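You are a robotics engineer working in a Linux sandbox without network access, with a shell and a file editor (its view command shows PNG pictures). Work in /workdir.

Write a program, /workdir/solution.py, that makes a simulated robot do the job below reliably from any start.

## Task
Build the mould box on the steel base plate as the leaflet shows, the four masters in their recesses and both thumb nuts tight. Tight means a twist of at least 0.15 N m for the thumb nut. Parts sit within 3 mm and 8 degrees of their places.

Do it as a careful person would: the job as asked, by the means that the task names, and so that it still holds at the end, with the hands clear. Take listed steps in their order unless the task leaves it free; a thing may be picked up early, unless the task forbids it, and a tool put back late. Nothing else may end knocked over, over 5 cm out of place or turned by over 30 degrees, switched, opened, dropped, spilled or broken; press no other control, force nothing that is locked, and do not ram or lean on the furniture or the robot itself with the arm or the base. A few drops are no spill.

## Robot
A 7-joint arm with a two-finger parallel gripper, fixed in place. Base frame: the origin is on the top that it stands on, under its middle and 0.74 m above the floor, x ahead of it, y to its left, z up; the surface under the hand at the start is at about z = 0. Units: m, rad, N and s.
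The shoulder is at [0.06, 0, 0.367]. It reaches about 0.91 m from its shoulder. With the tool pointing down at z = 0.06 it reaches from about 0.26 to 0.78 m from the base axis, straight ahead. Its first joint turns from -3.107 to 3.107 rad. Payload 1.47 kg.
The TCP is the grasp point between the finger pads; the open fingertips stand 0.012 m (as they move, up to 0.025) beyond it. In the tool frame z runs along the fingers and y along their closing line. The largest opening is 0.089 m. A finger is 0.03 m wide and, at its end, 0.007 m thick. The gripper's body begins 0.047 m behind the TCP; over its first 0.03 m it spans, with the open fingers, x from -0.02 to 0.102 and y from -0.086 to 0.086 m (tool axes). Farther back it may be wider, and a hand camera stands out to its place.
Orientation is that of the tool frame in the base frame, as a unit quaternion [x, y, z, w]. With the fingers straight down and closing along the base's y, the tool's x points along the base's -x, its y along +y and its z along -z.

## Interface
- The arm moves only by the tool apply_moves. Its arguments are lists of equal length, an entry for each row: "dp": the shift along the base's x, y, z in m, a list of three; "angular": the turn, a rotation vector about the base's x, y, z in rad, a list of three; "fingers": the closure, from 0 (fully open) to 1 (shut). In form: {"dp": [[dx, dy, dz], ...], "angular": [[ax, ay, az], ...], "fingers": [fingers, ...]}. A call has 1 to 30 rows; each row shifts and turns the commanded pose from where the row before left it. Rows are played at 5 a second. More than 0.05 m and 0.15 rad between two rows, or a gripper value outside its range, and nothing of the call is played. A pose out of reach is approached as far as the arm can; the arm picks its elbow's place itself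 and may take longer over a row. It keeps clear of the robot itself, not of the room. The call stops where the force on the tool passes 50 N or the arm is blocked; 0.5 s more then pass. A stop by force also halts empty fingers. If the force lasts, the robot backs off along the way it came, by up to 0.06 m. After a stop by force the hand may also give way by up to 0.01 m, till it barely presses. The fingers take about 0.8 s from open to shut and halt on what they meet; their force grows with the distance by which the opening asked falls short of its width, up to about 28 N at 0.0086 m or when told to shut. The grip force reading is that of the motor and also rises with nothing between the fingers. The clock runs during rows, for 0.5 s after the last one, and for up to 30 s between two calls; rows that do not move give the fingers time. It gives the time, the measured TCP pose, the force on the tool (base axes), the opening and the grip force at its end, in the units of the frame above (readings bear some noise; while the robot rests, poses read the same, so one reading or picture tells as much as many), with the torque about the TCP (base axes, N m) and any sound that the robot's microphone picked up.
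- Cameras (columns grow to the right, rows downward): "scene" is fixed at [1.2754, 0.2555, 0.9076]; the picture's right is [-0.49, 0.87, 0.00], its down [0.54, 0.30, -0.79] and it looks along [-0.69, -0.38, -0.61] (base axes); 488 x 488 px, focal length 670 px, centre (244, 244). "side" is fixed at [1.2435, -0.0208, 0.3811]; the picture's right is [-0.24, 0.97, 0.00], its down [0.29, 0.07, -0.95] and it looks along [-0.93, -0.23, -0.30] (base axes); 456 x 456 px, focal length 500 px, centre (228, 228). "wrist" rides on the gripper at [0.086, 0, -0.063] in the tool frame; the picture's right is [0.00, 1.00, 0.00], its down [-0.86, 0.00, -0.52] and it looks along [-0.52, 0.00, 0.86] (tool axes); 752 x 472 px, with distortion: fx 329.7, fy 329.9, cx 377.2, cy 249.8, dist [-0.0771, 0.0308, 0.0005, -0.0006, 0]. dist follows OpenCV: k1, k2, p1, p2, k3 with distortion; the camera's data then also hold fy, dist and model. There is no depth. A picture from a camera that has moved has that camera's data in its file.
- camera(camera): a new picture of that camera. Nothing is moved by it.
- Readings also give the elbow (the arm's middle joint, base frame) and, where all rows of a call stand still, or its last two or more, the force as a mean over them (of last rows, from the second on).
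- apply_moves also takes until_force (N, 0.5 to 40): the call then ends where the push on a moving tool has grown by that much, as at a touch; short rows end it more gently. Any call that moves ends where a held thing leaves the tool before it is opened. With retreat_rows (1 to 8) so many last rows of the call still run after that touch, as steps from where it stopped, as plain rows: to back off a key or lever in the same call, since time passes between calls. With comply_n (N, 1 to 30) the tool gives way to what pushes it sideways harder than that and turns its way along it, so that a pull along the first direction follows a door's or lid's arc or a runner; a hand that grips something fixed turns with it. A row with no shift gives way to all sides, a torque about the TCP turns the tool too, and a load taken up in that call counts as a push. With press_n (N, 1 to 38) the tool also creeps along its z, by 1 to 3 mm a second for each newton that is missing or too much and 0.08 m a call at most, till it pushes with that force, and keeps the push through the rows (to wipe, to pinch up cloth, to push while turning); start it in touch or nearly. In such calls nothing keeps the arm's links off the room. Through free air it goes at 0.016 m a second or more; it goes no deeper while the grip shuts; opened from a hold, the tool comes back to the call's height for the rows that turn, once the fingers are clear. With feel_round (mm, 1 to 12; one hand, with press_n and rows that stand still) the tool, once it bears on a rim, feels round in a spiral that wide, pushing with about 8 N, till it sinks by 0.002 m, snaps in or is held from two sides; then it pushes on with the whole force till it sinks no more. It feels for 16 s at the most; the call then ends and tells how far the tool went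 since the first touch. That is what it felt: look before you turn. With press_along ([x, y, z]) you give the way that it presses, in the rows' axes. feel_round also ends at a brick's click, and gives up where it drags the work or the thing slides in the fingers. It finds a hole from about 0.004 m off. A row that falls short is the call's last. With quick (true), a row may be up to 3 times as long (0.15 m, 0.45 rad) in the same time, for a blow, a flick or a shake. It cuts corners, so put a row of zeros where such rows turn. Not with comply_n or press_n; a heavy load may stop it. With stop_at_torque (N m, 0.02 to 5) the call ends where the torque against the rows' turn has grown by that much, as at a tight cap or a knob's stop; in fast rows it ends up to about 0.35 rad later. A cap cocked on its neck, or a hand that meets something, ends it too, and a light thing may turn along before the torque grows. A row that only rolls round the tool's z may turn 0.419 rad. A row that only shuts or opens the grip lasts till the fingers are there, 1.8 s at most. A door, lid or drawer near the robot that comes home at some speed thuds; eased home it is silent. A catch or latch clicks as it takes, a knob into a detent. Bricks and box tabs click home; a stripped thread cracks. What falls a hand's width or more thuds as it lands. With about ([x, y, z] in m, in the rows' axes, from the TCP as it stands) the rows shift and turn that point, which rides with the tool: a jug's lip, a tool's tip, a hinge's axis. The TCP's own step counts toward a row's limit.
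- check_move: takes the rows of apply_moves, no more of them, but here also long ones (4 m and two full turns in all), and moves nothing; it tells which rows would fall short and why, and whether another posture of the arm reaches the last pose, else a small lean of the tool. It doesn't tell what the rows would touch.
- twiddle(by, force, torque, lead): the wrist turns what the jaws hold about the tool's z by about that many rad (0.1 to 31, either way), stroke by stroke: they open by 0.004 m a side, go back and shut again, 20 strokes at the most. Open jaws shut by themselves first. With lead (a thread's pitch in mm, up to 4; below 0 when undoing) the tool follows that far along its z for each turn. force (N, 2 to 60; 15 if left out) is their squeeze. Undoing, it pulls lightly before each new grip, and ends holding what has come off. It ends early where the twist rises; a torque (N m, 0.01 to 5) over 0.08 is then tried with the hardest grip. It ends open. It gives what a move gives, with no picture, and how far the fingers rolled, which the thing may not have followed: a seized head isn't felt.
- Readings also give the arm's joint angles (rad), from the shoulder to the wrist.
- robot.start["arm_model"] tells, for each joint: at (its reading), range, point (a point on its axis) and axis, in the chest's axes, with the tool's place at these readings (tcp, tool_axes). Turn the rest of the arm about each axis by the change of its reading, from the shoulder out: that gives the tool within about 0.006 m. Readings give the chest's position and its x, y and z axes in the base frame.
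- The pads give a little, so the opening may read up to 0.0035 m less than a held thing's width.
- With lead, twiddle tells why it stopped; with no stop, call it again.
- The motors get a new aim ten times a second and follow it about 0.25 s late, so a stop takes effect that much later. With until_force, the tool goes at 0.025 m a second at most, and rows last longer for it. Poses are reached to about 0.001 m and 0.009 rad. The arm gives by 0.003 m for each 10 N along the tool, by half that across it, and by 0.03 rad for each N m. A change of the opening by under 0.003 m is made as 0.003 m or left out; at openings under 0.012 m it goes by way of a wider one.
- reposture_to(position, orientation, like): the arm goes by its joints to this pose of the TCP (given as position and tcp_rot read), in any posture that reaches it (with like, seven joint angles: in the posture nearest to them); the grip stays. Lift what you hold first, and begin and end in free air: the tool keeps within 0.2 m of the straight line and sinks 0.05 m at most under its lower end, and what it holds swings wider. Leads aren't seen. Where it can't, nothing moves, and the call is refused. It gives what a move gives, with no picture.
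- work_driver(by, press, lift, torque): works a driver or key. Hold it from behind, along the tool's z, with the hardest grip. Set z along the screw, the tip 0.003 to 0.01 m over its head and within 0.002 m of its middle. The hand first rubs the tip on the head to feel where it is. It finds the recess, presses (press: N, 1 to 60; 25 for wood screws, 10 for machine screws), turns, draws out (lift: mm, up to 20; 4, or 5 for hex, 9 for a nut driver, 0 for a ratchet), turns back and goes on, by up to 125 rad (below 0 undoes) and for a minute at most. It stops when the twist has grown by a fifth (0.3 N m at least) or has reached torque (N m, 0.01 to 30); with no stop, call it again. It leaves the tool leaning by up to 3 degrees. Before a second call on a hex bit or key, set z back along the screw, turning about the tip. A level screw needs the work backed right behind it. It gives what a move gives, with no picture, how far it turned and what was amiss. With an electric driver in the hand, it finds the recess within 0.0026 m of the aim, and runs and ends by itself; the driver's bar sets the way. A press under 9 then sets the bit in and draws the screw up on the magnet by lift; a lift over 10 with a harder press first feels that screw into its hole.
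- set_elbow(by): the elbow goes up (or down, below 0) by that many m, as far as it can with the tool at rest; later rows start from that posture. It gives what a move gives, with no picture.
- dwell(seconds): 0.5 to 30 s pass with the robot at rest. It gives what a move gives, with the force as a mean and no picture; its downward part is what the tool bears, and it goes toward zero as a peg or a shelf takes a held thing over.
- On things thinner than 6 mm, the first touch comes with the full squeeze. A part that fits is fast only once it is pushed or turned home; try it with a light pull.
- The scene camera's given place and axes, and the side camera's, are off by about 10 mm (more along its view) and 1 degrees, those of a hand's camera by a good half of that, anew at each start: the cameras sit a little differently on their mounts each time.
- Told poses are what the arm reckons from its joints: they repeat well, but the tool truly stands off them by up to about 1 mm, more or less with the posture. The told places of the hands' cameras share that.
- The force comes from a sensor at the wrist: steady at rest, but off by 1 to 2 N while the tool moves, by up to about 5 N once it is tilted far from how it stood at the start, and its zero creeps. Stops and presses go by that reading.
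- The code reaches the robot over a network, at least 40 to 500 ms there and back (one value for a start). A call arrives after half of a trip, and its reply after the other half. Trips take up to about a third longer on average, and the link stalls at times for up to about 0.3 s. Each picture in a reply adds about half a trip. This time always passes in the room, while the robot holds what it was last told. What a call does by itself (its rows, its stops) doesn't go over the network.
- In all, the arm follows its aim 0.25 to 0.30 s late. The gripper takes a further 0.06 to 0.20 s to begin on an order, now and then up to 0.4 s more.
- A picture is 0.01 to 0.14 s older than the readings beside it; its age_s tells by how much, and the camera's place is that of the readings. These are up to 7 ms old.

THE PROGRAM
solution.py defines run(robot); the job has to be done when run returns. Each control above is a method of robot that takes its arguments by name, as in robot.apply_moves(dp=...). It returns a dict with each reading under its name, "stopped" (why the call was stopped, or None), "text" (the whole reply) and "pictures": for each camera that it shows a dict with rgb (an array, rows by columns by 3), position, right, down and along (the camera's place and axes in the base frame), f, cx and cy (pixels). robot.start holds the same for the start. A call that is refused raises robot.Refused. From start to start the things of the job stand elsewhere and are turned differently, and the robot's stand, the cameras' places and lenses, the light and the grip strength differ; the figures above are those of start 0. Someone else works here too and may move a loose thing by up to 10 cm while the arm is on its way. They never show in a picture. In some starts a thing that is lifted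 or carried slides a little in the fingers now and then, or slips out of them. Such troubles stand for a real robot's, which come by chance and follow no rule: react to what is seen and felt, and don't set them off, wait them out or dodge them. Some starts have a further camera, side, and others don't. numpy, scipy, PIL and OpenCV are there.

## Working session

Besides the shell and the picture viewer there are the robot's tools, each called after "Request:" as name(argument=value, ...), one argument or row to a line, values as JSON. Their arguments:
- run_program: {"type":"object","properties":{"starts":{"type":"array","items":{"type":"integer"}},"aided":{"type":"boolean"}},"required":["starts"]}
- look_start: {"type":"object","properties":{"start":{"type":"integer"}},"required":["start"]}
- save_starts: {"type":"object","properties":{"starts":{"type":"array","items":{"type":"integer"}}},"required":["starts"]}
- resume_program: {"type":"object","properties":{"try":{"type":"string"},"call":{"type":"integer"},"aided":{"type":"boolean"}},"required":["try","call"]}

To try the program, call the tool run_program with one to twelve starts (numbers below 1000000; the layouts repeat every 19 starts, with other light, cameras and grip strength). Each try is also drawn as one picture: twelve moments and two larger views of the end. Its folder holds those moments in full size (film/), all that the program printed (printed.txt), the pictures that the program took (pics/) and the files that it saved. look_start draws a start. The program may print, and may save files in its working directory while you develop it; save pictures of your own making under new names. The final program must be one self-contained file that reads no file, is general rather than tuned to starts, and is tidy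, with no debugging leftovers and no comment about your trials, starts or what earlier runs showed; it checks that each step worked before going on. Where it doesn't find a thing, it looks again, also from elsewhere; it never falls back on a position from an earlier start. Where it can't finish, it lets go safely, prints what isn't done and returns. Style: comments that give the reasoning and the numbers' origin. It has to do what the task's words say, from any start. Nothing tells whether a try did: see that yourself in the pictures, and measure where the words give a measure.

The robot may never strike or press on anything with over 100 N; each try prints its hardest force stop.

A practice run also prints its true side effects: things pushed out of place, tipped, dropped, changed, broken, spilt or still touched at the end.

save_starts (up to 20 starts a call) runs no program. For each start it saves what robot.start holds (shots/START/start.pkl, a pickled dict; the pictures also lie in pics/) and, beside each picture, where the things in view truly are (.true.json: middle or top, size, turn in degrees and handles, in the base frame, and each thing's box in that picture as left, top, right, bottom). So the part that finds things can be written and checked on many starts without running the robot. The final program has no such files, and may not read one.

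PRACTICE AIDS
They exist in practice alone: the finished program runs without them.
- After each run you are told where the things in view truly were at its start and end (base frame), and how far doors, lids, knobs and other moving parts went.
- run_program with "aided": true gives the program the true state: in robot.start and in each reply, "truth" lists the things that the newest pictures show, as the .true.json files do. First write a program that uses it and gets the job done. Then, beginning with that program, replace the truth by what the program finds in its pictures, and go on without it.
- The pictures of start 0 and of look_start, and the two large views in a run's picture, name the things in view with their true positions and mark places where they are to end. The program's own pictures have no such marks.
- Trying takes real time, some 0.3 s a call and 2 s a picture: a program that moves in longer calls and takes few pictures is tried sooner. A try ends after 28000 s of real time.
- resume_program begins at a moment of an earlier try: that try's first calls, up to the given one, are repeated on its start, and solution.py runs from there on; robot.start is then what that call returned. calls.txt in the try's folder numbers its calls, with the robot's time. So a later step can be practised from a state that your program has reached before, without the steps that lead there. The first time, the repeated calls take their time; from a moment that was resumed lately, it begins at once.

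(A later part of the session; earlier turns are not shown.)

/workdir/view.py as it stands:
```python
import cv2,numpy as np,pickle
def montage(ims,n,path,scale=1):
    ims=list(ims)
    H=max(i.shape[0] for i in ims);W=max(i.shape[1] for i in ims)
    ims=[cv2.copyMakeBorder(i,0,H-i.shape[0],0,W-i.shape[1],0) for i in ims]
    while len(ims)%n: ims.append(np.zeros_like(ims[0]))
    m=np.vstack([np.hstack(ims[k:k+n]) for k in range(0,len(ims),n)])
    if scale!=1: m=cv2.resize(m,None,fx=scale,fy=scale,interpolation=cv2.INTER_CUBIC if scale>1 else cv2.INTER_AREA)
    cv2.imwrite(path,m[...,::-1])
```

View /workdir/pics/a.png

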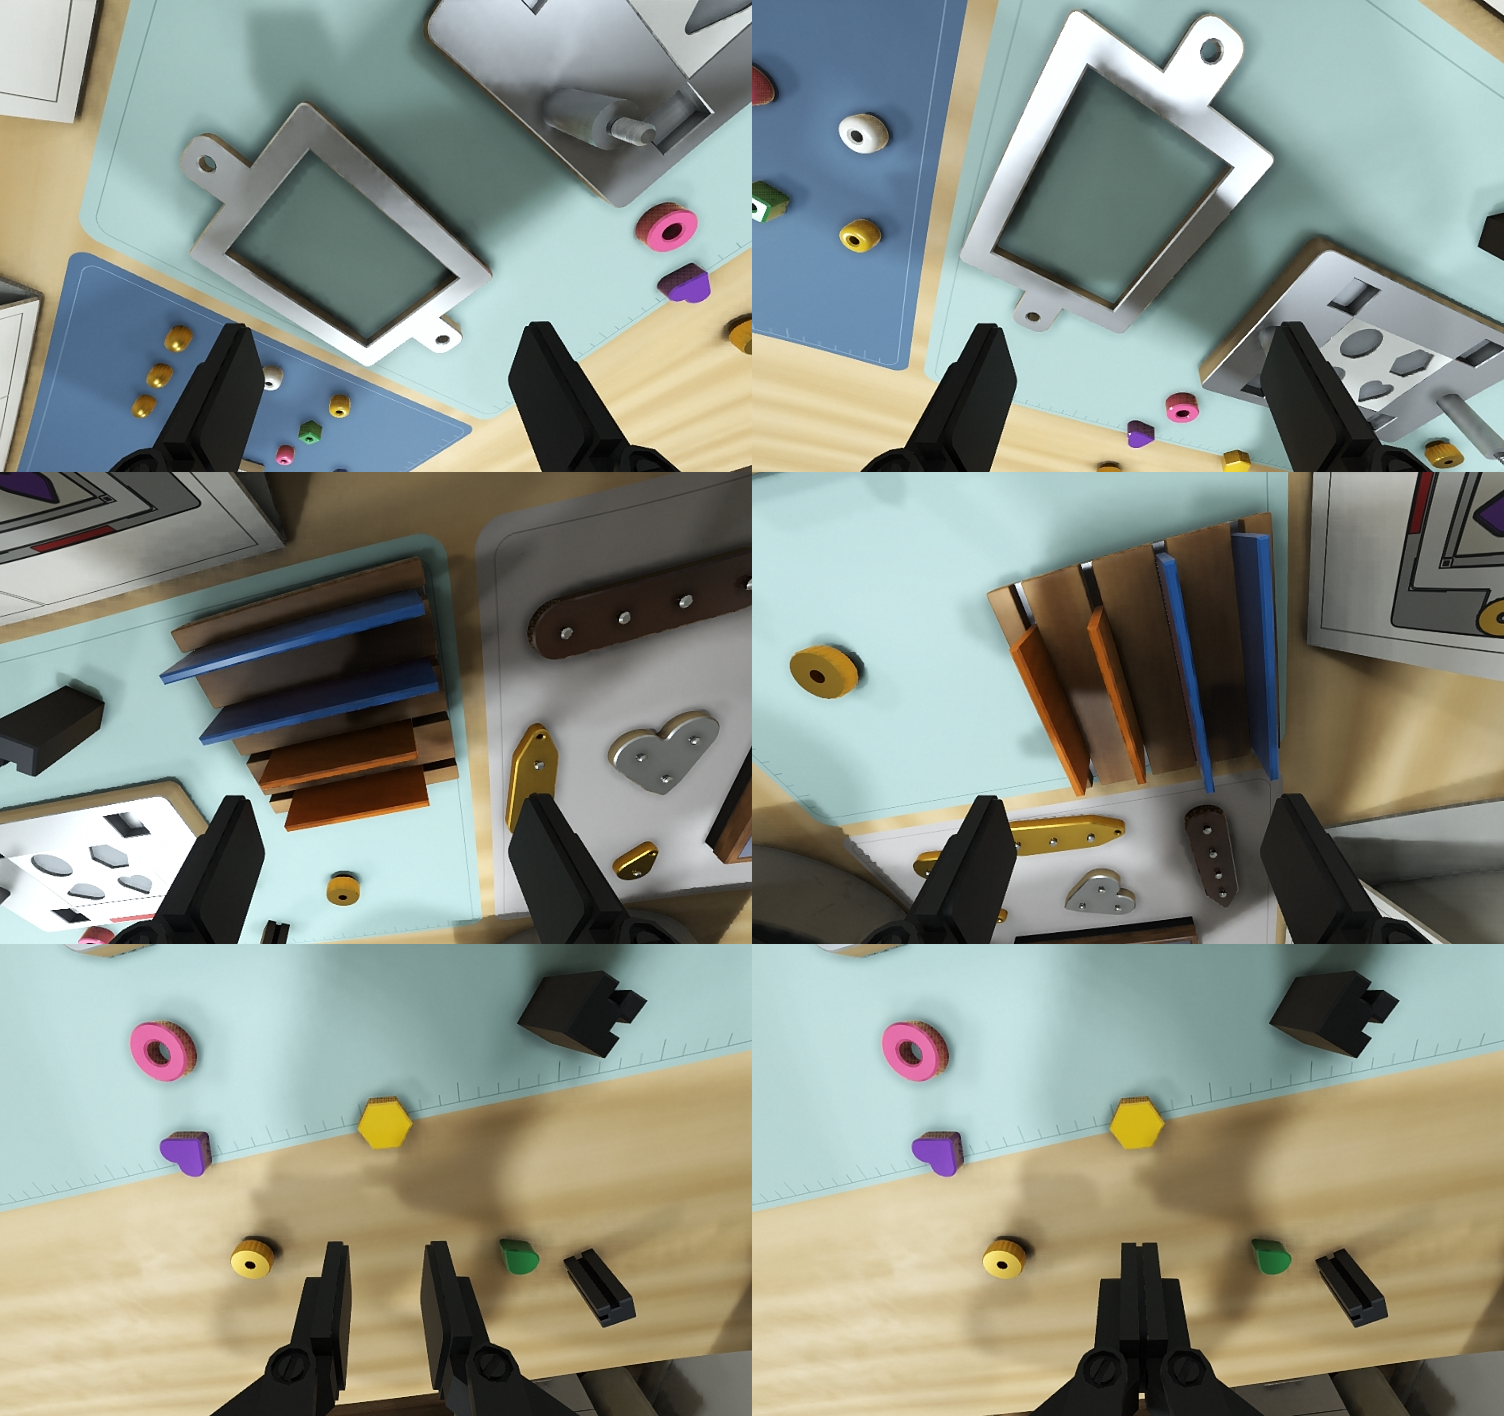

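View /workdir/pics/b.png

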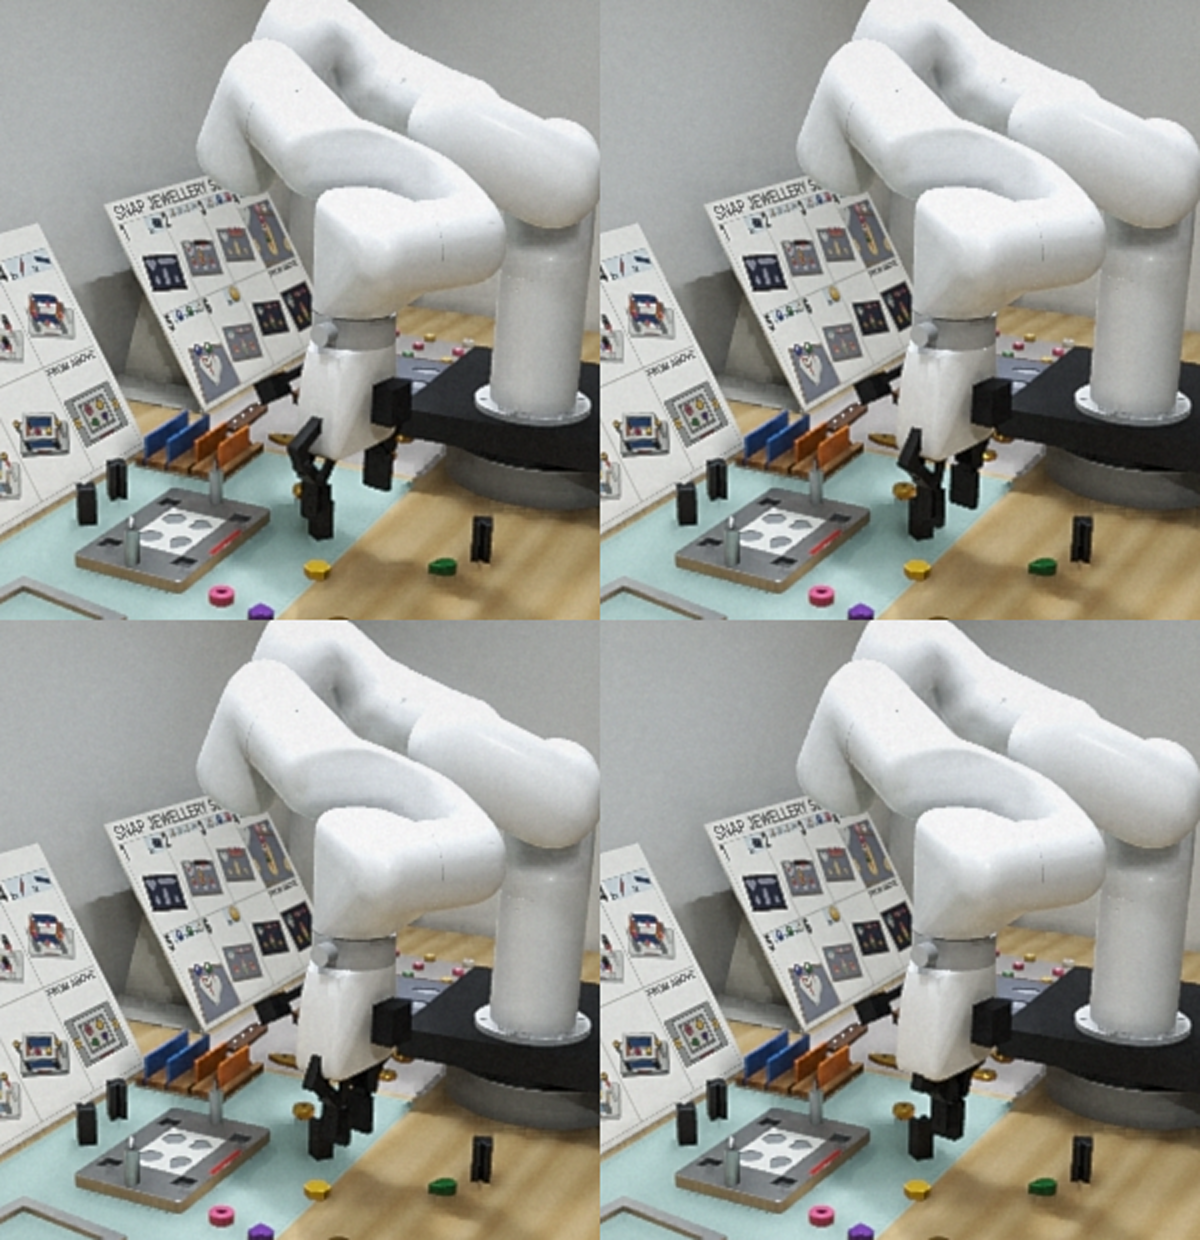

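```bash
cd /workdir && cat > meas.py <<'E'
import numpy as np, cv2, pickle
from scipy.spatial.transform import Rotation as Rot
from scipy.optimize import least_squares
from scipy.ndimage import map_coordinates
from view import montage
# all in mm
class V:
    def __init__(s,pic):
        s.rgb=pic['rgb']; s.R0=np.array([pic['right'],pic['down'],pic['along']]).T
        u,_,vt=np.linalg.svd(s.R0); s.R0=u@vt
        s.p0=np.array(pic['position'])*1000; s.pic=pic
        s.im=cv2.GaussianBlur(s.rgb.astype(np.float32),(0,0),0.6); s.set(np.zeros(7))
    def set(s,c):
        s.p=s.p0+s.R0@c[:3]; s.R=s.R0@Rot.from_rotvec(np.array(c[3:6])/200).as_matrix(); s.fs=1+(c[6]/200 if len(c)>6 else 0); return s
    def proj(s,P):
        q=(P-s.p)@s.R; x=q[...,0]/q[...,2]; y=q[...,1]/q[...,2]; pic=s.pic
        k1,k2,p1,p2,k3=pic.get('dist',[0]*5); r=x*x+y*y; d=1+r*(k1+r*(k2+r*k3))
        return np.stack([(x*d+2*p1*x*y+p2*(r+2*x*x))*pic['f']*s.fs+pic['cx'],(y*d+p1*(r+2*y*y)+2*p2*x*y)*pic.get('fy',pic['f'])*s.fs+pic['cy']],-1)-0.5
    def samp(s,uv): return cv2.remap(s.im,uv[...,0].astype(np.float32),uv[...,1].astype(np.float32),cv2.INTER_CUBIC)
    def ortho(s,pose,z,w,h,res):
        X,Y=np.meshgrid(np.arange(-w,w+1e-6,res),np.arange(h,-h-1e-6,-res))
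        uv=s.proj(xf(pose,np.stack([X,Y,X*0+z],-1))).astype(np.float32)
        return cv2.remap(s.rgb,uv[...,0],uv[...,1],cv2.INTER_CUBIC)
def xf(pose,P):
    c,s=np.cos(pose[2]),np.sin(pose[2]); return P@np.array([[c,s,0],[-s,c,0],[0,0,1]])+[pose[0],pose[1],0]
def seg(a,b,n): 
    t=(np.arange(n)+1)[:,None]/(n+1); a=np.array(a,float); b=np.array(b,float); return np.hstack([a+(b-a)*t,np.tile((b-a)/np.linalg.norm(b-a),(n,1))])
def poly(pts,z,n): return np.vstack([seg([*pts[i],z],[*pts[(i+1)%len(pts)],z],n) for i in range(len(pts))])
def rect(cx,cy,a,b,z,n): return poly([(cx-a,cy-b),(cx+a,cy-b),(cx+a,cy+b),(cx-a,cy+b)],z,n)
def circ(cx,cy,r,z,n):
    t=np.arange(n)*2*np.pi/n; return np.stack([cx+r*np.cos(t),cy+r*np.sin(t),t*0+z,-np.sin(t),np.cos(t),t*0],1)
def search(v,E,pose,rng,thr=4):
    P=xf(pose,E[:,:3]); uv=v.proj(P); t=v.proj(xf(pose,E[:,:3]+E[:,3:]*0.1))-uv; t/=np.linalg.norm(t,axis=1)[:,None]; n=t[:,::-1]*[1,-1]
    o=np.arange(-rng-0.5,rng+0.51,0.25)
    S=sum(v.samp(uv[:,None]+n[:,None]*o[None,:,None]+t[:,None]*k) for k in (-1,0,1))/3
    g=np.linalg.norm(S[:,4:]-S[:,:-4],axis=2); o=o[2:-2]
    k=g.argmax(1); i=np.arange(len(k)); ok=(k>0)&(k<len(o)-1); k=np.clip(k,1,len(o)-2)
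    a,b,c=g[i,k-1],g[i,k],g[i,k+1]; d=o[k]+0.25*0.5*(a-c)/np.minimum(a-2*b+c,-1e-6)
    H,W=v.rgb.shape[:2]
    ok&=(b>thr)&(uv[:,0]>3)&(uv[:,0]<W-4)&(uv[:,1]>3)&(uv[:,1]<H-4)
    return uv+n*np.clip(d,-rng,rng)[:,None],n,ok
def fit(views,par,free,model,rngs,mask=None,verbose=True):
    par=dict(par)
    def cal(p): return np.array([p.get(f'c{i}',0) for i in range(7)])
    def pose(p): return (p['x'],p['y'],p['a']/100)
    for rng in rngs:
        C=[]
        for v in views:
            v.set(cal(par)); E=model(par,v); m,n,ok=search(v,E,pose(par),rng)
            if mask: ok&=mask(v,m)
            C.append((m,n,ok))
        def res(x):
            p=dict(par); p.update(zip(free,x))
            return np.concatenate([((v.set(cal(p)).proj(xf(pose(p),model(p,v)[:,:3]))-m)*n).sum(1)[ok] for v,(m,n,ok) in zip(views,C)]+[0.02*(x-x0)])
        x0=np.array([par.get(k,0.) for k in free],float)
        r=least_squares(res,x0,loss='cauchy',f_scale=max(0.3,rng/6),max_nfev=15); par.update(zip(free,r.x))
    if verbose: print('n',len(r.fun),'med',np.median(abs(r.fun)).round(3),{k:round(float(par[k]),2) for k in free})
    for v in views: v.set(cal(par))
    return par
def draw(v,E,pose,sc=2,crop=None):
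    im=cv2.resize(v.rgb,None,fx=sc,fy=sc,interpolation=cv2.INTER_CUBIC); uv=(v.proj(xf(pose,E[:,:3]))+0.5)*sc-0.5
    for u in uv: cv2.circle(im,(int(u[0]*8),int(u[1]*8)),6,(255,0,0),-1,cv2.LINE_AA,3)
    if crop:
        c=uv.mean(0).astype(int); im=cv2.copyMakeBorder(im,crop,crop,crop,crop,0)[c[1]:c[1]+2*crop,c[0]:c[0]+2*crop]
    return im
def nofing(v,m): return ~((m[:,1]>315)&(abs(m[:,0]-385)>110)&(abs(m[:,0]-385)<170+(m[:,1]-315)*0.8))
E
cat > m1.py <<'E'
from meas import *
L=pickle.load(open('runs/003_start2/log.pkl','rb'))
Vs=[V(list(r['pictures'].values())[0]) for t,l,r in L]
par=dict(x=374,y=-275,a=np.pi*100,z=12,sx=57,sy=43,sh=11,ix=46,iy=32.5,rx=-23.5,ry=16.5,rr=13.3,hx=23.5,hy=16.5,hr=14.3,mx=30,my0=-61.5,my1=-55.5,px=96,py=62,stx=82,stz=50,str=8,tz=66,tr=2.5)
def model(p,v):
    z=p['z']; E=[rect(a*p['sx'],b*p['sy'],p['sh'],p['sh'],z,6) for a in (-1,1) for b in (-1,1)]
    E+=[rect(0,0,p['ix'],p['iy'],z,20),circ(p['rx'],p['ry'],p['rr'],z,36),poly([(p['hx']+p['hr']*np.cos(t),p['hy']+p['hr']*np.sin(t)) for t in np.arange(6)*np.pi/3],z,6)]
    E+=[rect(0,(p['my0']+p['my1'])/2,p['mx'],(p['my1']-p['my0'])/2,z,8),rect(0,0,p['px'],p['py'],z,14)]
    E+=[circ(a*p['stx'],0,p['str'],p['stz'],20) for a in (-1,1)]+[circ(a*p['stx'],0,p['tr'],p['tz'],8) for a in (-1,1)]
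    return np.vstack(E)
C=[f'c{i}' for i in range(6)]
if __name__=='__main__':
    montage([v.ortho((374,-275,np.pi),12,105,70,0.3) for v in [Vs[i] for i in (7,9,8,10)]],2,'pics/a.png')
    vs=Vs[:11]
    par=fit(vs,par,['x','y','a']+C,model,[16,12,8,6,4,3],nofing)
    par=fit(vs,par,[k for k in par if k not in('z',)],model,[3,3,2,2],nofing)
    pickle.dump(par,open('par2.pkl','wb'))
    montage([draw(v,model(par,v),(par['x'],par['y'],par['a']/100))[0:800,350:1150] for v in [Vs[i] for i in (1,9)]],2,'pics/b.png')
    print(fit(vs,par,[k for k in par if k not in('z',)]+['c6'],model,[2,2],nofing) and '')
E
time python3 m1.py
```

```text
n 3643 med 0.786 {'x': 374.6, 'y': -275.22, 'a': 313.08, 'c0': -2.69, 'c1': -3.5, 'c2': -0.71, 'c3': -1.93, 'c4': -0.64, 'c5': 2.82}
n 3377 med 0.449 {'x': 374.5, 'y': -274.95, 'a': 311.86, 'sx': 54.09, 'sy': 40.78, 'sh': 10.19, 'ix': 43.35, 'iy': 30.66, 'rx': -22.39, 'ry': 16.19, 'rr': 12.56, 'hx': 22.1, 'hy': 16.18, 'hr': 13.64, 'mx': 28.47, 'my0': -57.82, 'my1': -51.54, 'px': 90.44, 'py': 58.31, 'stx': 78.65, 'stz': 46.07, 'str': 7.09, 'tz': 62.23, 'tr': 2.11, 'c0': -1.5, 'c1': -3.62, 'c2': 8.74, 'c3': -2.21, 'c4': -1.94, 'c5': 4.83}
n 3446 med 0.463 {'x': 374.5, 'y': -274.93, 'a': 312.69, 'sx': 53.48, 'sy': 40.29, 'sh': 10.1, 'ix': 42.81, 'iy': 30.31, 'rx': -22.08, 'ry': 16.03, 'rr': 12.41, 'hx': 21.86, 'hy': 15.98, 'hr': 13.49, 'mx': 28.13, 'my0': -57.09, 'my1': -50.85, 'px': 89.46, 'py': 57.67, 'stx': 78.08, 'stz': 45.53, 'str': 7.06, 'tz': 61.65, 'tr': 2.06, 'c0': -2.19, 'c1': -4.18, 'c2': 8.22, 'c3': -3.07, 'c4': -1.06, 'c5': 3.51, 'c6': 3.38}

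real	0m35.760s
user	0m46.199s
sys	0m0.576s
```

View /workdir/pics/b.png

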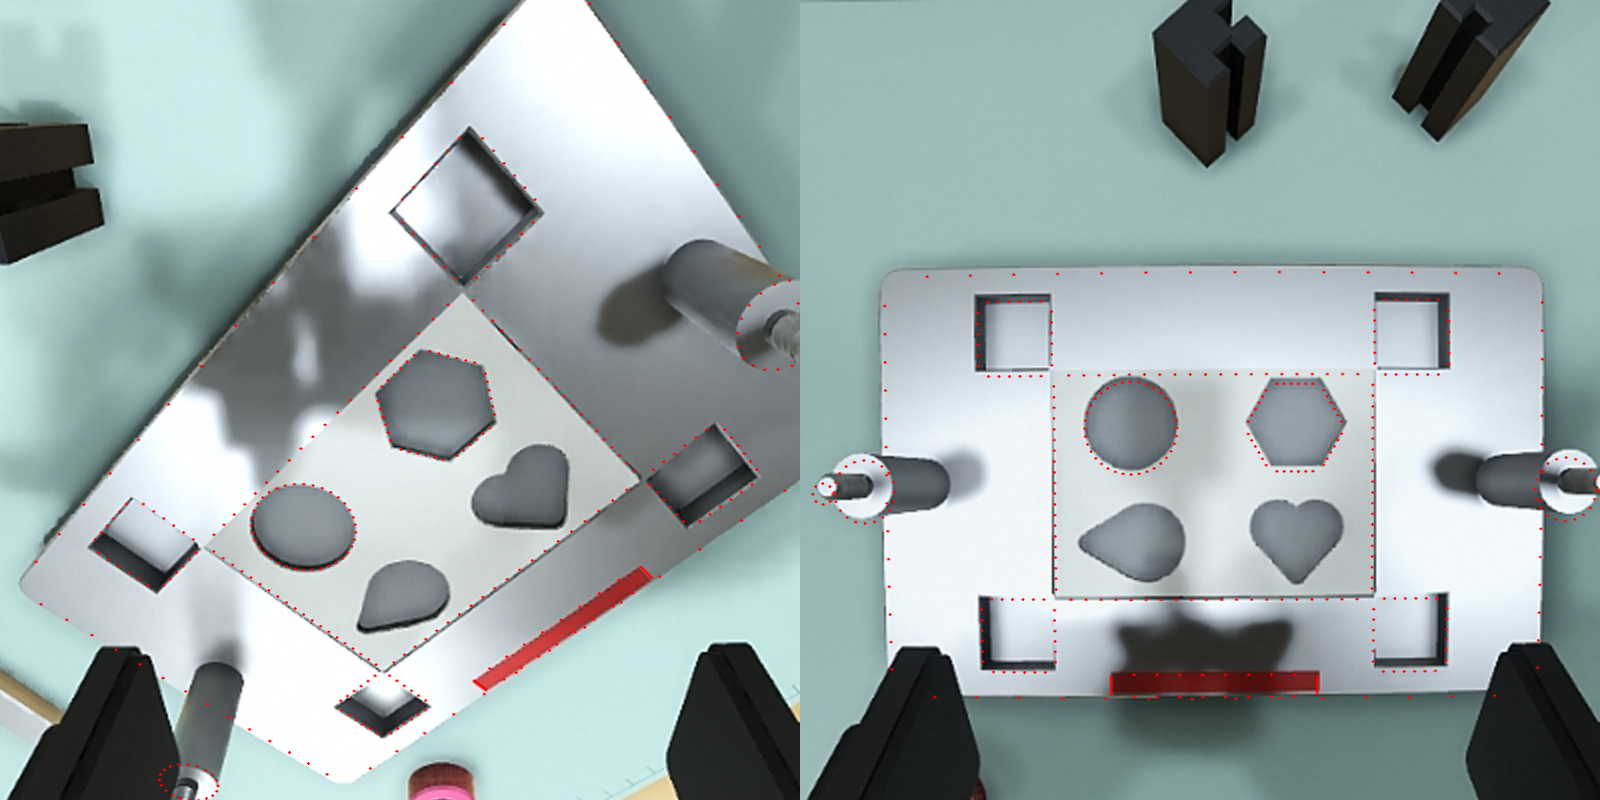

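```bash
cd /workdir && cat > m2.py <<'E'
from meas import *
from m1 import *
def fitview(v,par,model,rngs,pose,c,mask=nofing):
    for rng in rngs:
        v.set(c); E=model(par,v); m,n,ok=search(v,E,pose,rng); ok&=mask(v,m); P=xf(pose,E[:,:3])
        r=least_squares(lambda x:np.r_[((v.set(x).proj(P)-m)*n).sum(1)[ok],0.01*(x-c)],c,loss='cauchy',f_scale=max(0.3,rng/5),max_nfev=15); c=r.x
    v.set(c); return c,np.median(abs(r.fun))
if __name__=='__main__':
    vs=Vs[:11]; pose=(374,-275,np.pi)
    cs=[np.array([-2.69,-3.5,-0.71,-1.93,-0.64,2.82]) for v in vs]
    par.update(px=96,py=62,ix=46,iy=32.5,sx=57.3,sy=43.3,sh=10.8,rx=-23.7,ry=17,hx=23.7,hy=17,rr=13.3,hr=14.5,mx=30,my0=-61.5,my1=-55,stx=82,stz=48.5,tz=66,str=7.5,tr=2.2)
    for it in range(4):
        out=[fitview(v,par,model,[8,6,4,3,2] if it==0 else [3,2],pose,c) for v,c in zip(vs,cs)]; cs=[o[0] for o in out]
        free=[k for k in par if k not in 'x y a z px'.split()]
        Cc=[]
        for v in vs:
            m,n,ok=search(v,model(par,v),pose,2.5); Cc.append((m,n,ok&nofing(v,m)))
        def res(x):
            p=dict(par); p.update(zip(free,x)); P=xf(pose,model(p,None)[:,:3])
            return np.concatenate([((v.proj(P)-m)*n).sum(1)[ok] for v,(m,n,ok) in zip(vs,Cc)])
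        r=least_squares(res,[par[k] for k in free],loss='cauchy',f_scale=0.3); par.update(zip(free,r.x))
        print({k:round(float(par[k]),2) for k in free})
    for o in out: print(o[0].round(2),round(o[1],2))
    pickle.dump((par,cs),open('par2.pkl','wb'))
    ims=[v.ortho(pose,12,100,66,0.14).astype(float) for v in vs]
    montage([np.median(ims,0).astype(np.uint8)],1,'pics/a.png')
E
time python3 m2.py
```

```text
{'sx': 57.31, 'sy': 43.31, 'sh': 10.86, 'ix': 46.0, 'iy': 32.43, 'rx': -23.63, 'ry': 17.06, 'rr': 13.35, 'hx': 23.62, 'hy': 17.09, 'hr': 14.53, 'mx': 30.15, 'my0': -60.83, 'my1': -54.79, 'py': 61.84, 'stx': 83.24, 'stz': 48.22, 'str': 7.43, 'tz': 62.79, 'tr': 1.9}
{'sx': 57.31, 'sy': 43.31, 'sh': 10.9, 'ix': 45.98, 'iy': 32.4, 'rx': -23.65, 'ry': 17.09, 'rr': 13.35, 'hx': 23.6, 'hy': 17.11, 'hr': 14.53, 'mx': 30.16, 'my0': -60.79, 'my1': -54.71, 'py': 61.77, 'stx': 83.32, 'stz': 48.3, 'str': 7.51, 'tz': 62.49, 'tr': 1.97}
{'sx': 57.32, 'sy': 43.31, 'sh': 10.9, 'ix': 45.99, 'iy': 32.4, 'rx': -23.66, 'ry': 17.1, 'rr': 13.35, 'hx': 23.59, 'hy': 17.12, 'hr': 14.53, 'mx': 30.16, 'my0': -60.77, 'my1': -54.69, 'py': 61.76, 'stx': 83.35, 'stz': 48.29, 'str': 7.52, 'tz': 62.46, 'tr': 1.99}
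{'sx': 57.32, 'sy': 43.31, 'sh': 10.9, 'ix': 45.99, 'iy': 32.4, 'rx': -23.67, 'ry': 17.1, 'rr': 13.35, 'hx': 23.59, 'hy': 17.12, 'hr': 14.53, 'mx': 30.16, 'my0': -60.77, 'my1': -54.69, 'py': 61.76, 'stx': 83.36, 'stz': 48.27, 'str': 7.52, 'tz': 62.44, 'tr': 1.99}
[-3.59 -3.5  -1.38 -1.47  0.3   0.64] 0.2
[-3.12 -3.5  -0.93 -0.97  0.54  0.84] 0.24
[-2.77 -2.75 -0.75 -0.62  0.11  1.09] 0.27
[-3.76 -2.82 -0.51 -1.34  0.95  1.06] 0.3
[-3.91 -2.64 -0.83 -1.47  1.05  1.08] 0.23
[-4.21 -3.38 -0.79 -1.93  0.52  0.91] 0.2
[-4.1  -3.51 -1.09 -1.76  0.37  0.73] 0.2
[-4.16 -1.75 -0.65 -1.74  0.28  0.74] 0.19
[-4.34 -0.48 -0.28 -0.93  0.92  0.76] 0.2
[-3.67 -1.19 -0.46 -1.22  0.74  0.83] 0.18
[-3.71 -1.69 -0.65 -1.72  0.29  0.67] 0.2
real	0m6.983s
user	0m6.514s
sys	0m1.990s
```

View /workdir/pics/a.png

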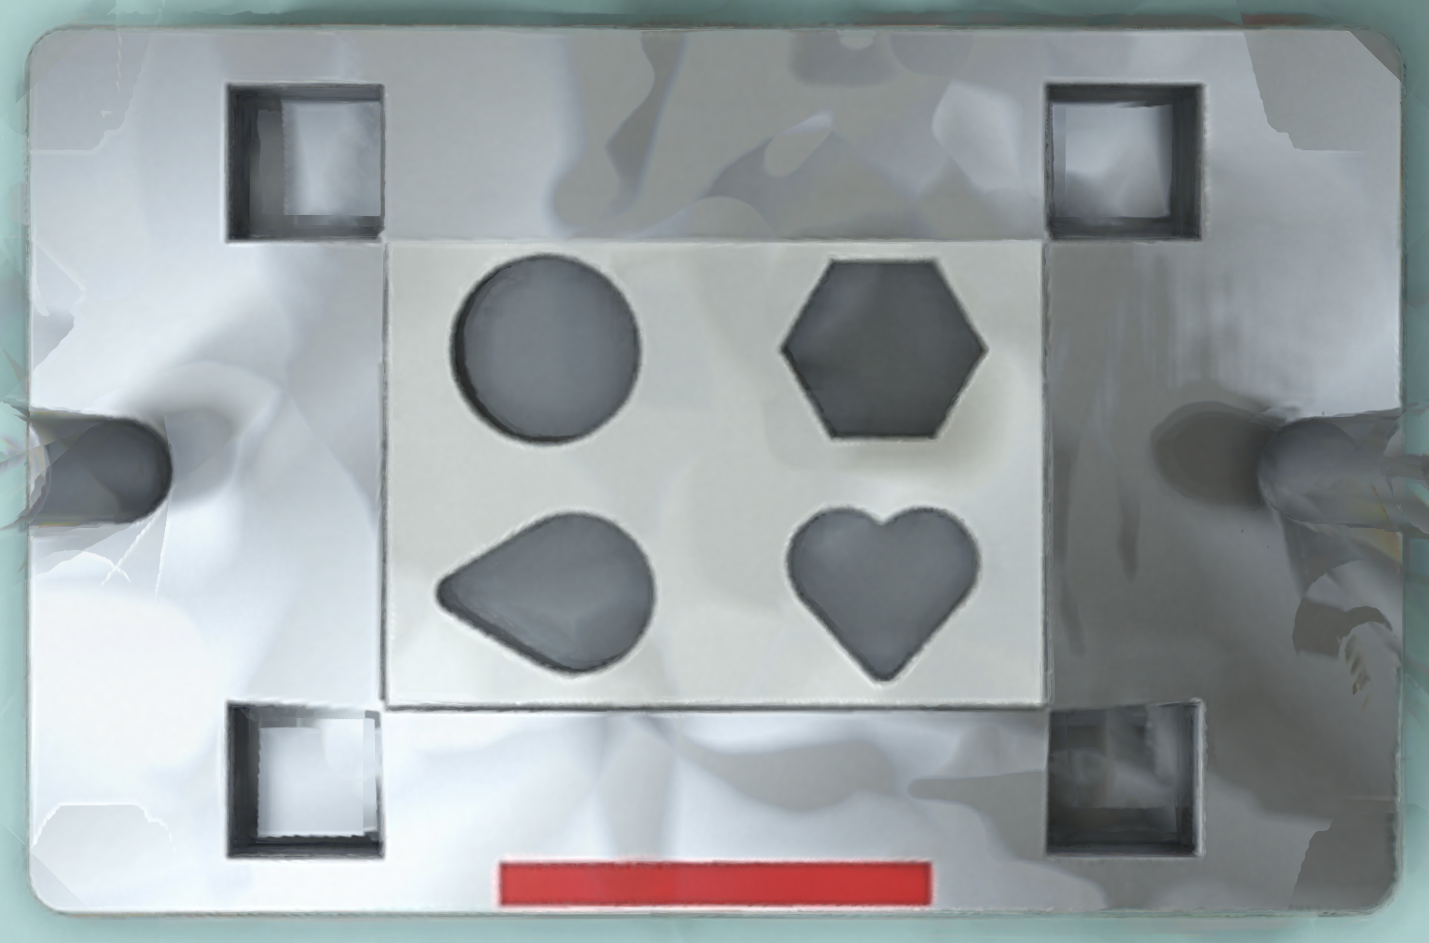

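```bash
cd /workdir && cat > m3.py <<'E'
from meas import *
from m1 import Vs,model as m0,C
from m2 import fitview
par,cs=pickle.load(open('par2.pkl','rb'))
def arc(cx,cy,r,a0,a1,z,n):
    t=a0+(a1-a0)*(np.arange(n)+.5)/n; return np.stack([cx+r*np.cos(t),cy+r*np.sin(t),t*0+z,-np.sin(t),np.cos(t),t*0],1)
def tear(cx,cy,r,L,z):
    b=np.arccos(r/L); return np.vstack([arc(cx,cy,r,-np.pi+b,np.pi-b,z,24)]+[seg((cx-r*np.cos(b),cy+s*r*np.sin(b),z),(cx-L+2*np.sin(b),cy+s*2*np.cos(b),z),8) for s in (-1,1)])
def heart(cx,cy,d,r,L,z):
    D=np.hypot(d,L); a0=np.arctan2(-L,-d)+np.arccos(r/D); a1=np.arccos(-d/r)-0.15
    t=np.array([d+r*np.cos(a0),r*np.sin(a0),z]); e=np.array([0,-L,z]); e=e+(t-e)*0.1
    h=np.vstack([arc(d,0,r,a0,a1,z,14),seg(t,e,8)]); h=np.vstack([h,h*[-1,1,1,-1,1,1]]); h[:,:2]+=[cx,cy]; return h
def model(p,v): return np.vstack([m0(p,v),tear(p['tx'],p['ty'],p['trr'],p['tL'],p['z']),heart(p['ex'],p['ey'],p['ed'],p['er'],p['eL'],p['z'])])
if __name__=='__main__':
    for k in par:
        if k not in 'x y a z'.split(): par[k]*=57/57.32
    par.update(z=16,stz=52,tz=66,tx=-19.5,ty=-17,trr=11.3,tL=21,ex=23.5,ey=-13,ed=5.3,er=8,eL=17.5,tr=2.4)
    vs=Vs[:11]; par.update(x=374,y=-275,a=np.pi*100,c0=-3.7,c1=-1.3,c2=-4,c3=-1.4,c4=0.5,c5=0.8)
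    par=fit(vs,par,['x','y','a']+C,model,[5,4,3,2,2],nofing)
    p2=fit(vs,par,['x','y','a','z']+C,model,[2,2],nofing)
    p2=fit(vs,par,['x','y','a','c6']+C,model,[2,2],nofing)
    p2=fit(vs[:7],par,['x','y','a']+C,model,[2,2],nofing)
    pose=(par['x'],par['y'],par['a']/100); cs=[np.array([par[k] for k in C])]*11
    for it in range(3):
        out=[fitview(v,par,model,[3,2],pose,c) for v,c in zip(vs,cs)]; cs=[o[0] for o in out]
        free=[k for k in par if k not in 'x y a z sx'.split()+C]
        Cc=[]
        for v in vs:
            m,n,ok=search(v,model(par,v),pose,2.5); Cc.append((m,n,ok&nofing(v,m)))
        def res(x):
            p=dict(par); p.update(zip(free,x)); P=xf(pose,model(p,None)[:,:3])
            return np.concatenate([((v.proj(P)-m)*n).sum(1)[ok] for v,(m,n,ok) in zip(vs,Cc)])
        r=least_squares(res,[par[k] for k in free],loss='cauchy',f_scale=0.3); par.update(zip(free,r.x))
    print({k:round(float(par[k]),2) for k in free})
    for o in out: print(o[0].round(2),round(o[1],2))
    pickle.dump((par,cs),open('par3.pkl','wb'))
    c=np.array([par[k] for k in C])
    for v in Vs: v.set(c)
    ims=[Vs[i].ortho((578,-303,np.radians(82)),8,100,58,0.27) for i in (35,36,37,38)]
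    montage(ims,2,'pics/a.png')
    rows=[]
    for i0,pose,z in ((11,(459,-175,-178),12),(15,(471,-128,-61),12),(19,(468,-51,165),15),(23,(368,-119,-67),12),(27,(302,-13,-142),12),(31,(286,-152,-37),44)):
        rows+=[Vs[i].ortho((pose[0],pose[1],np.radians(pose[2])),z,18,18,0.2) for i in range(i0,i0+4)]
    montage(rows,8,'pics/b.png')
E
time python3 m3.py
```

```text
n 4843 med 0.381 {'x': 374.52, 'y': -274.99, 'a': 313.49, 'c0': -2.97, 'c1': -1.05, 'c2': -3.44, 'c3': -1.29, 'c4': -0.37, 'c5': 1.95}
n 4815 med 0.356 {'x': 374.51, 'y': -275.01, 'a': 313.5, 'z': 15.71, 'c0': -2.99, 'c1': -1.26, 'c2': -3.24, 'c3': -1.42, 'c4': -0.35, 'c5': 1.94}
n 4831 med 0.375 {'x': 374.51, 'y': -275.0, 'a': 313.53, 'c6': -0.73, 'c0': -3.0, 'c1': -1.1, 'c2': -2.88, 'c3': -1.33, 'c4': -0.35, 'c5': 1.88}
n 3105 med 0.359 {'x': 374.49, 'y': -274.79, 'a': 343.35, 'c0': -29.31, 'c1': 2.98, 'c2': -0.98, 'c3': -1.29, 'c4': 31.11, 'c5': -48.98}
{'sy': 43.07, 'sh': 10.83, 'ix': 45.72, 'iy': 32.23, 'rx': -23.53, 'ry': 17.0, 'rr': 13.27, 'hx': 23.45, 'hy': 17.02, 'hr': 14.44, 'mx': 30.0, 'my0': -60.42, 'my1': -54.4, 'px': 95.42, 'py': 61.42, 'stx': 82.89, 'stz': 52.08, 'str': 7.48, 'tz': 66.17, 'tr': 1.97, 'tx': -19.56, 'ty': -16.93, 'trr': 11.29, 'tL': 21.81, 'ex': 23.43, 'ey': -12.72, 'ed': 5.61, 'er': 7.77, 'eL': 17.94}
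[-2.91 -0.81 -3.64 -1.33 -0.45  1.81] 0.19
[-2.91 -1.13 -3.25 -1.02 -0.09  1.98] 0.19
[-2.73 -1.09 -3.2  -1.25 -0.51  2.16] 0.22
[-3.35 -1.02 -3.28 -1.33  0.08  2.2 ] 0.26
[-3.23 -0.97 -3.62 -1.47  0.25  2.2 ] 0.22
[-3.23 -1.58 -3.53 -1.91 -0.17  2.01] 0.2
[-2.92 -1.47 -3.58 -1.82 -0.38  1.86] 0.22
[-3.58 -1.75 -3.57 -1.78  0.24  2.07] 0.17
[-4.33 -0.95 -3.23 -0.93  0.89  2.09] 0.17
[-4.18 -1.14 -3.4  -1.24  0.72  2.18] 0.15
[-3.65 -1.23 -3.56 -1.82  0.22  2.02] 0.18
real	0m11.366s
user	0m18.178s
sys	0m0.538s
```

View /workdir/pics/a.png

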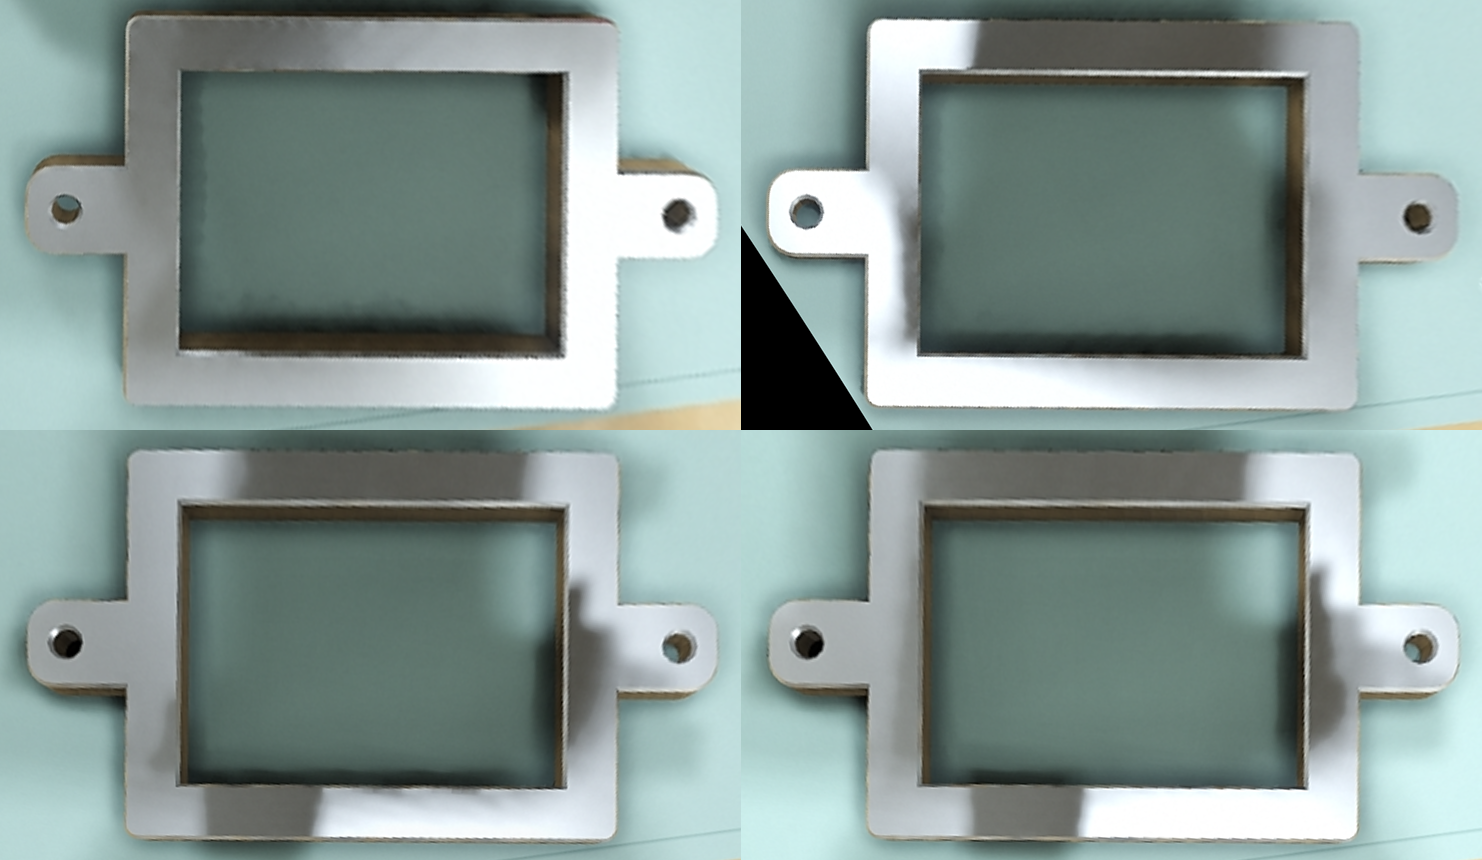

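View /workdir/pics/b.png

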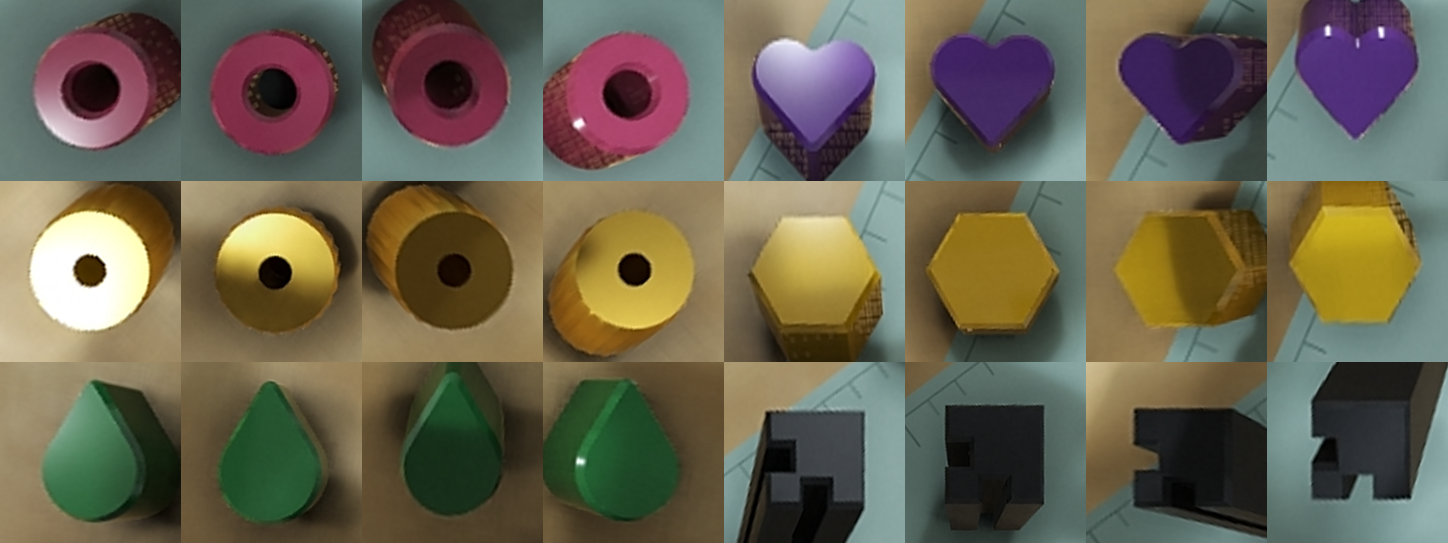

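```bash
cd /workdir && cat > m4.py <<'E'
from meas import *
from m1 import Vs,C,L
from m3 import tear,heart,arc
par,cs=pickle.load(open('par3.pkl','rb')); c=np.array([par[k] for k in C])
# nominal camera in tool frame
for i in (0,3,8,42):
    l=L[i][1]; R=Rot.from_quat(l['tcp_rot']).as_matrix(); v=Vs[i]
    print((R.T@(v.p0-np.array(l['position'])*1000)).round(2),Rot.from_matrix(R.T@v.R0).as_euler('ZYX',degrees=True).round(2),(R.T@v.R0).round(3)[:,2])
for s in range(0,19,3):
    l=pickle.load(open(f'shots/{s}/start.pkl','rb')); R=Rot.from_quat(l['tcp_rot']).as_matrix(); v=V(l['pictures']['wrist'])
    print((R.T@(v.p0-np.array(l['position'])*1000)).round(2),Rot.from_matrix(R.T@v.R0).as_euler('ZYX',degrees=True).round(2),v.pic['f'],v.pic['cx'],v.pic['cy'],v.pic['dist'])
ims=[]
for i in (42,44,46,48):
    l=L[i][1]; R=Rot.from_quat(l['tcp_rot']).as_matrix(); v=Vs[i].set(c)
    Y,Z=np.meshgrid(np.arange(-80,80,0.22),np.arange(-35,35,0.22))
    P=np.stack([Y*0+15,Y,Z],-1)@R.T+np.array(l['position'])*1000; uv=v.proj(P).astype(np.float32)
    im=cv2.remap(v.rgb,uv[...,0],uv[...,1],cv2.INTER_CUBIC); im=((im/255.)**0.5*255).astype(np.uint8)
    for y in range(-80,81,10): cv2.line(im,(int((y+80)/.22),0),(int((y+80)/.22),400),(255,0,0) if y==0 else (0,120,255),1)
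    for z in range(-30,31,10): cv2.line(im,(0,int((z+35)/.22)),(800,int((z+35)/.22)),(255,0,0) if z==0 else (0,120,255),1)
    ims.append(im)
montage(ims,2,'pics/a.png')
E
time python3 m4.py
```

```text
[ 8.65e+01  7.00e-02 -6.29e+01] [ 9.006e+01 -1.000e-02 -3.119e+01] [-0.518 -0.001  0.855]
[ 86.01   0.41 -62.88] [ 9.015e+01  5.000e-02 -3.116e+01] [-0.517 -0.001  0.856]
[ 86.14  -0.3  -62.95] [ 8.989e+01 -5.000e-02 -3.119e+01] [-0.518  0.     0.855]
[ 8.654e+01  7.000e-02 -6.277e+01] [ 8.997e+01  8.000e-02 -3.115e+01] [-0.517  0.001  0.856]
[ 85.9    0.23 -63.1 ] [ 8.990e+01  4.000e-02 -3.116e+01] 329.7 377.2 249.8 [-0.0771  0.0308  0.0005 -0.0006  0.    ]
[ 86.5    0.27 -63.  ] [ 9.004e+01 -4.000e-02 -3.108e+01] 329.7 377.2 249.8 [-0.0771  0.0308  0.0005 -0.0006  0.    ]
[ 86.3   0.  -63.1] [ 9.004e+01 -4.000e-02 -3.115e+01] 329.7 377.2 249.8 [-0.0771  0.0308  0.0005 -0.0006  0.    ]
[ 86.1   0.1 -63.2] [ 89.97  -0.1  -31.13] 329.7 377.2 249.8 [-0.0771  0.0308  0.0005 -0.0006  0.    ]
[ 86.4  -0.4 -63. ] [ 8.997e+01 -4.000e-02 -3.116e+01] 329.7 377.2 249.8 [-0.0771  0.0308  0.0005 -0.0006  0.    ]
[ 85.8   0.  -62.9] [ 9.006e+01 -1.000e-02 -3.101e+01] 329.7 377.2 249.8 [-0.0771  0.0308  0.0005 -0.0006  0.    ]
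[ 86.1   0.4 -62.9] [ 8.994e+01 -4.000e-02 -3.125e+01] 329.7 377.2 249.8 [-0.0771  0.0308  0.0005 -0.0006  0.    ]
real	0m1.567s
user	0m1.020s
sys	0m0.538s
```

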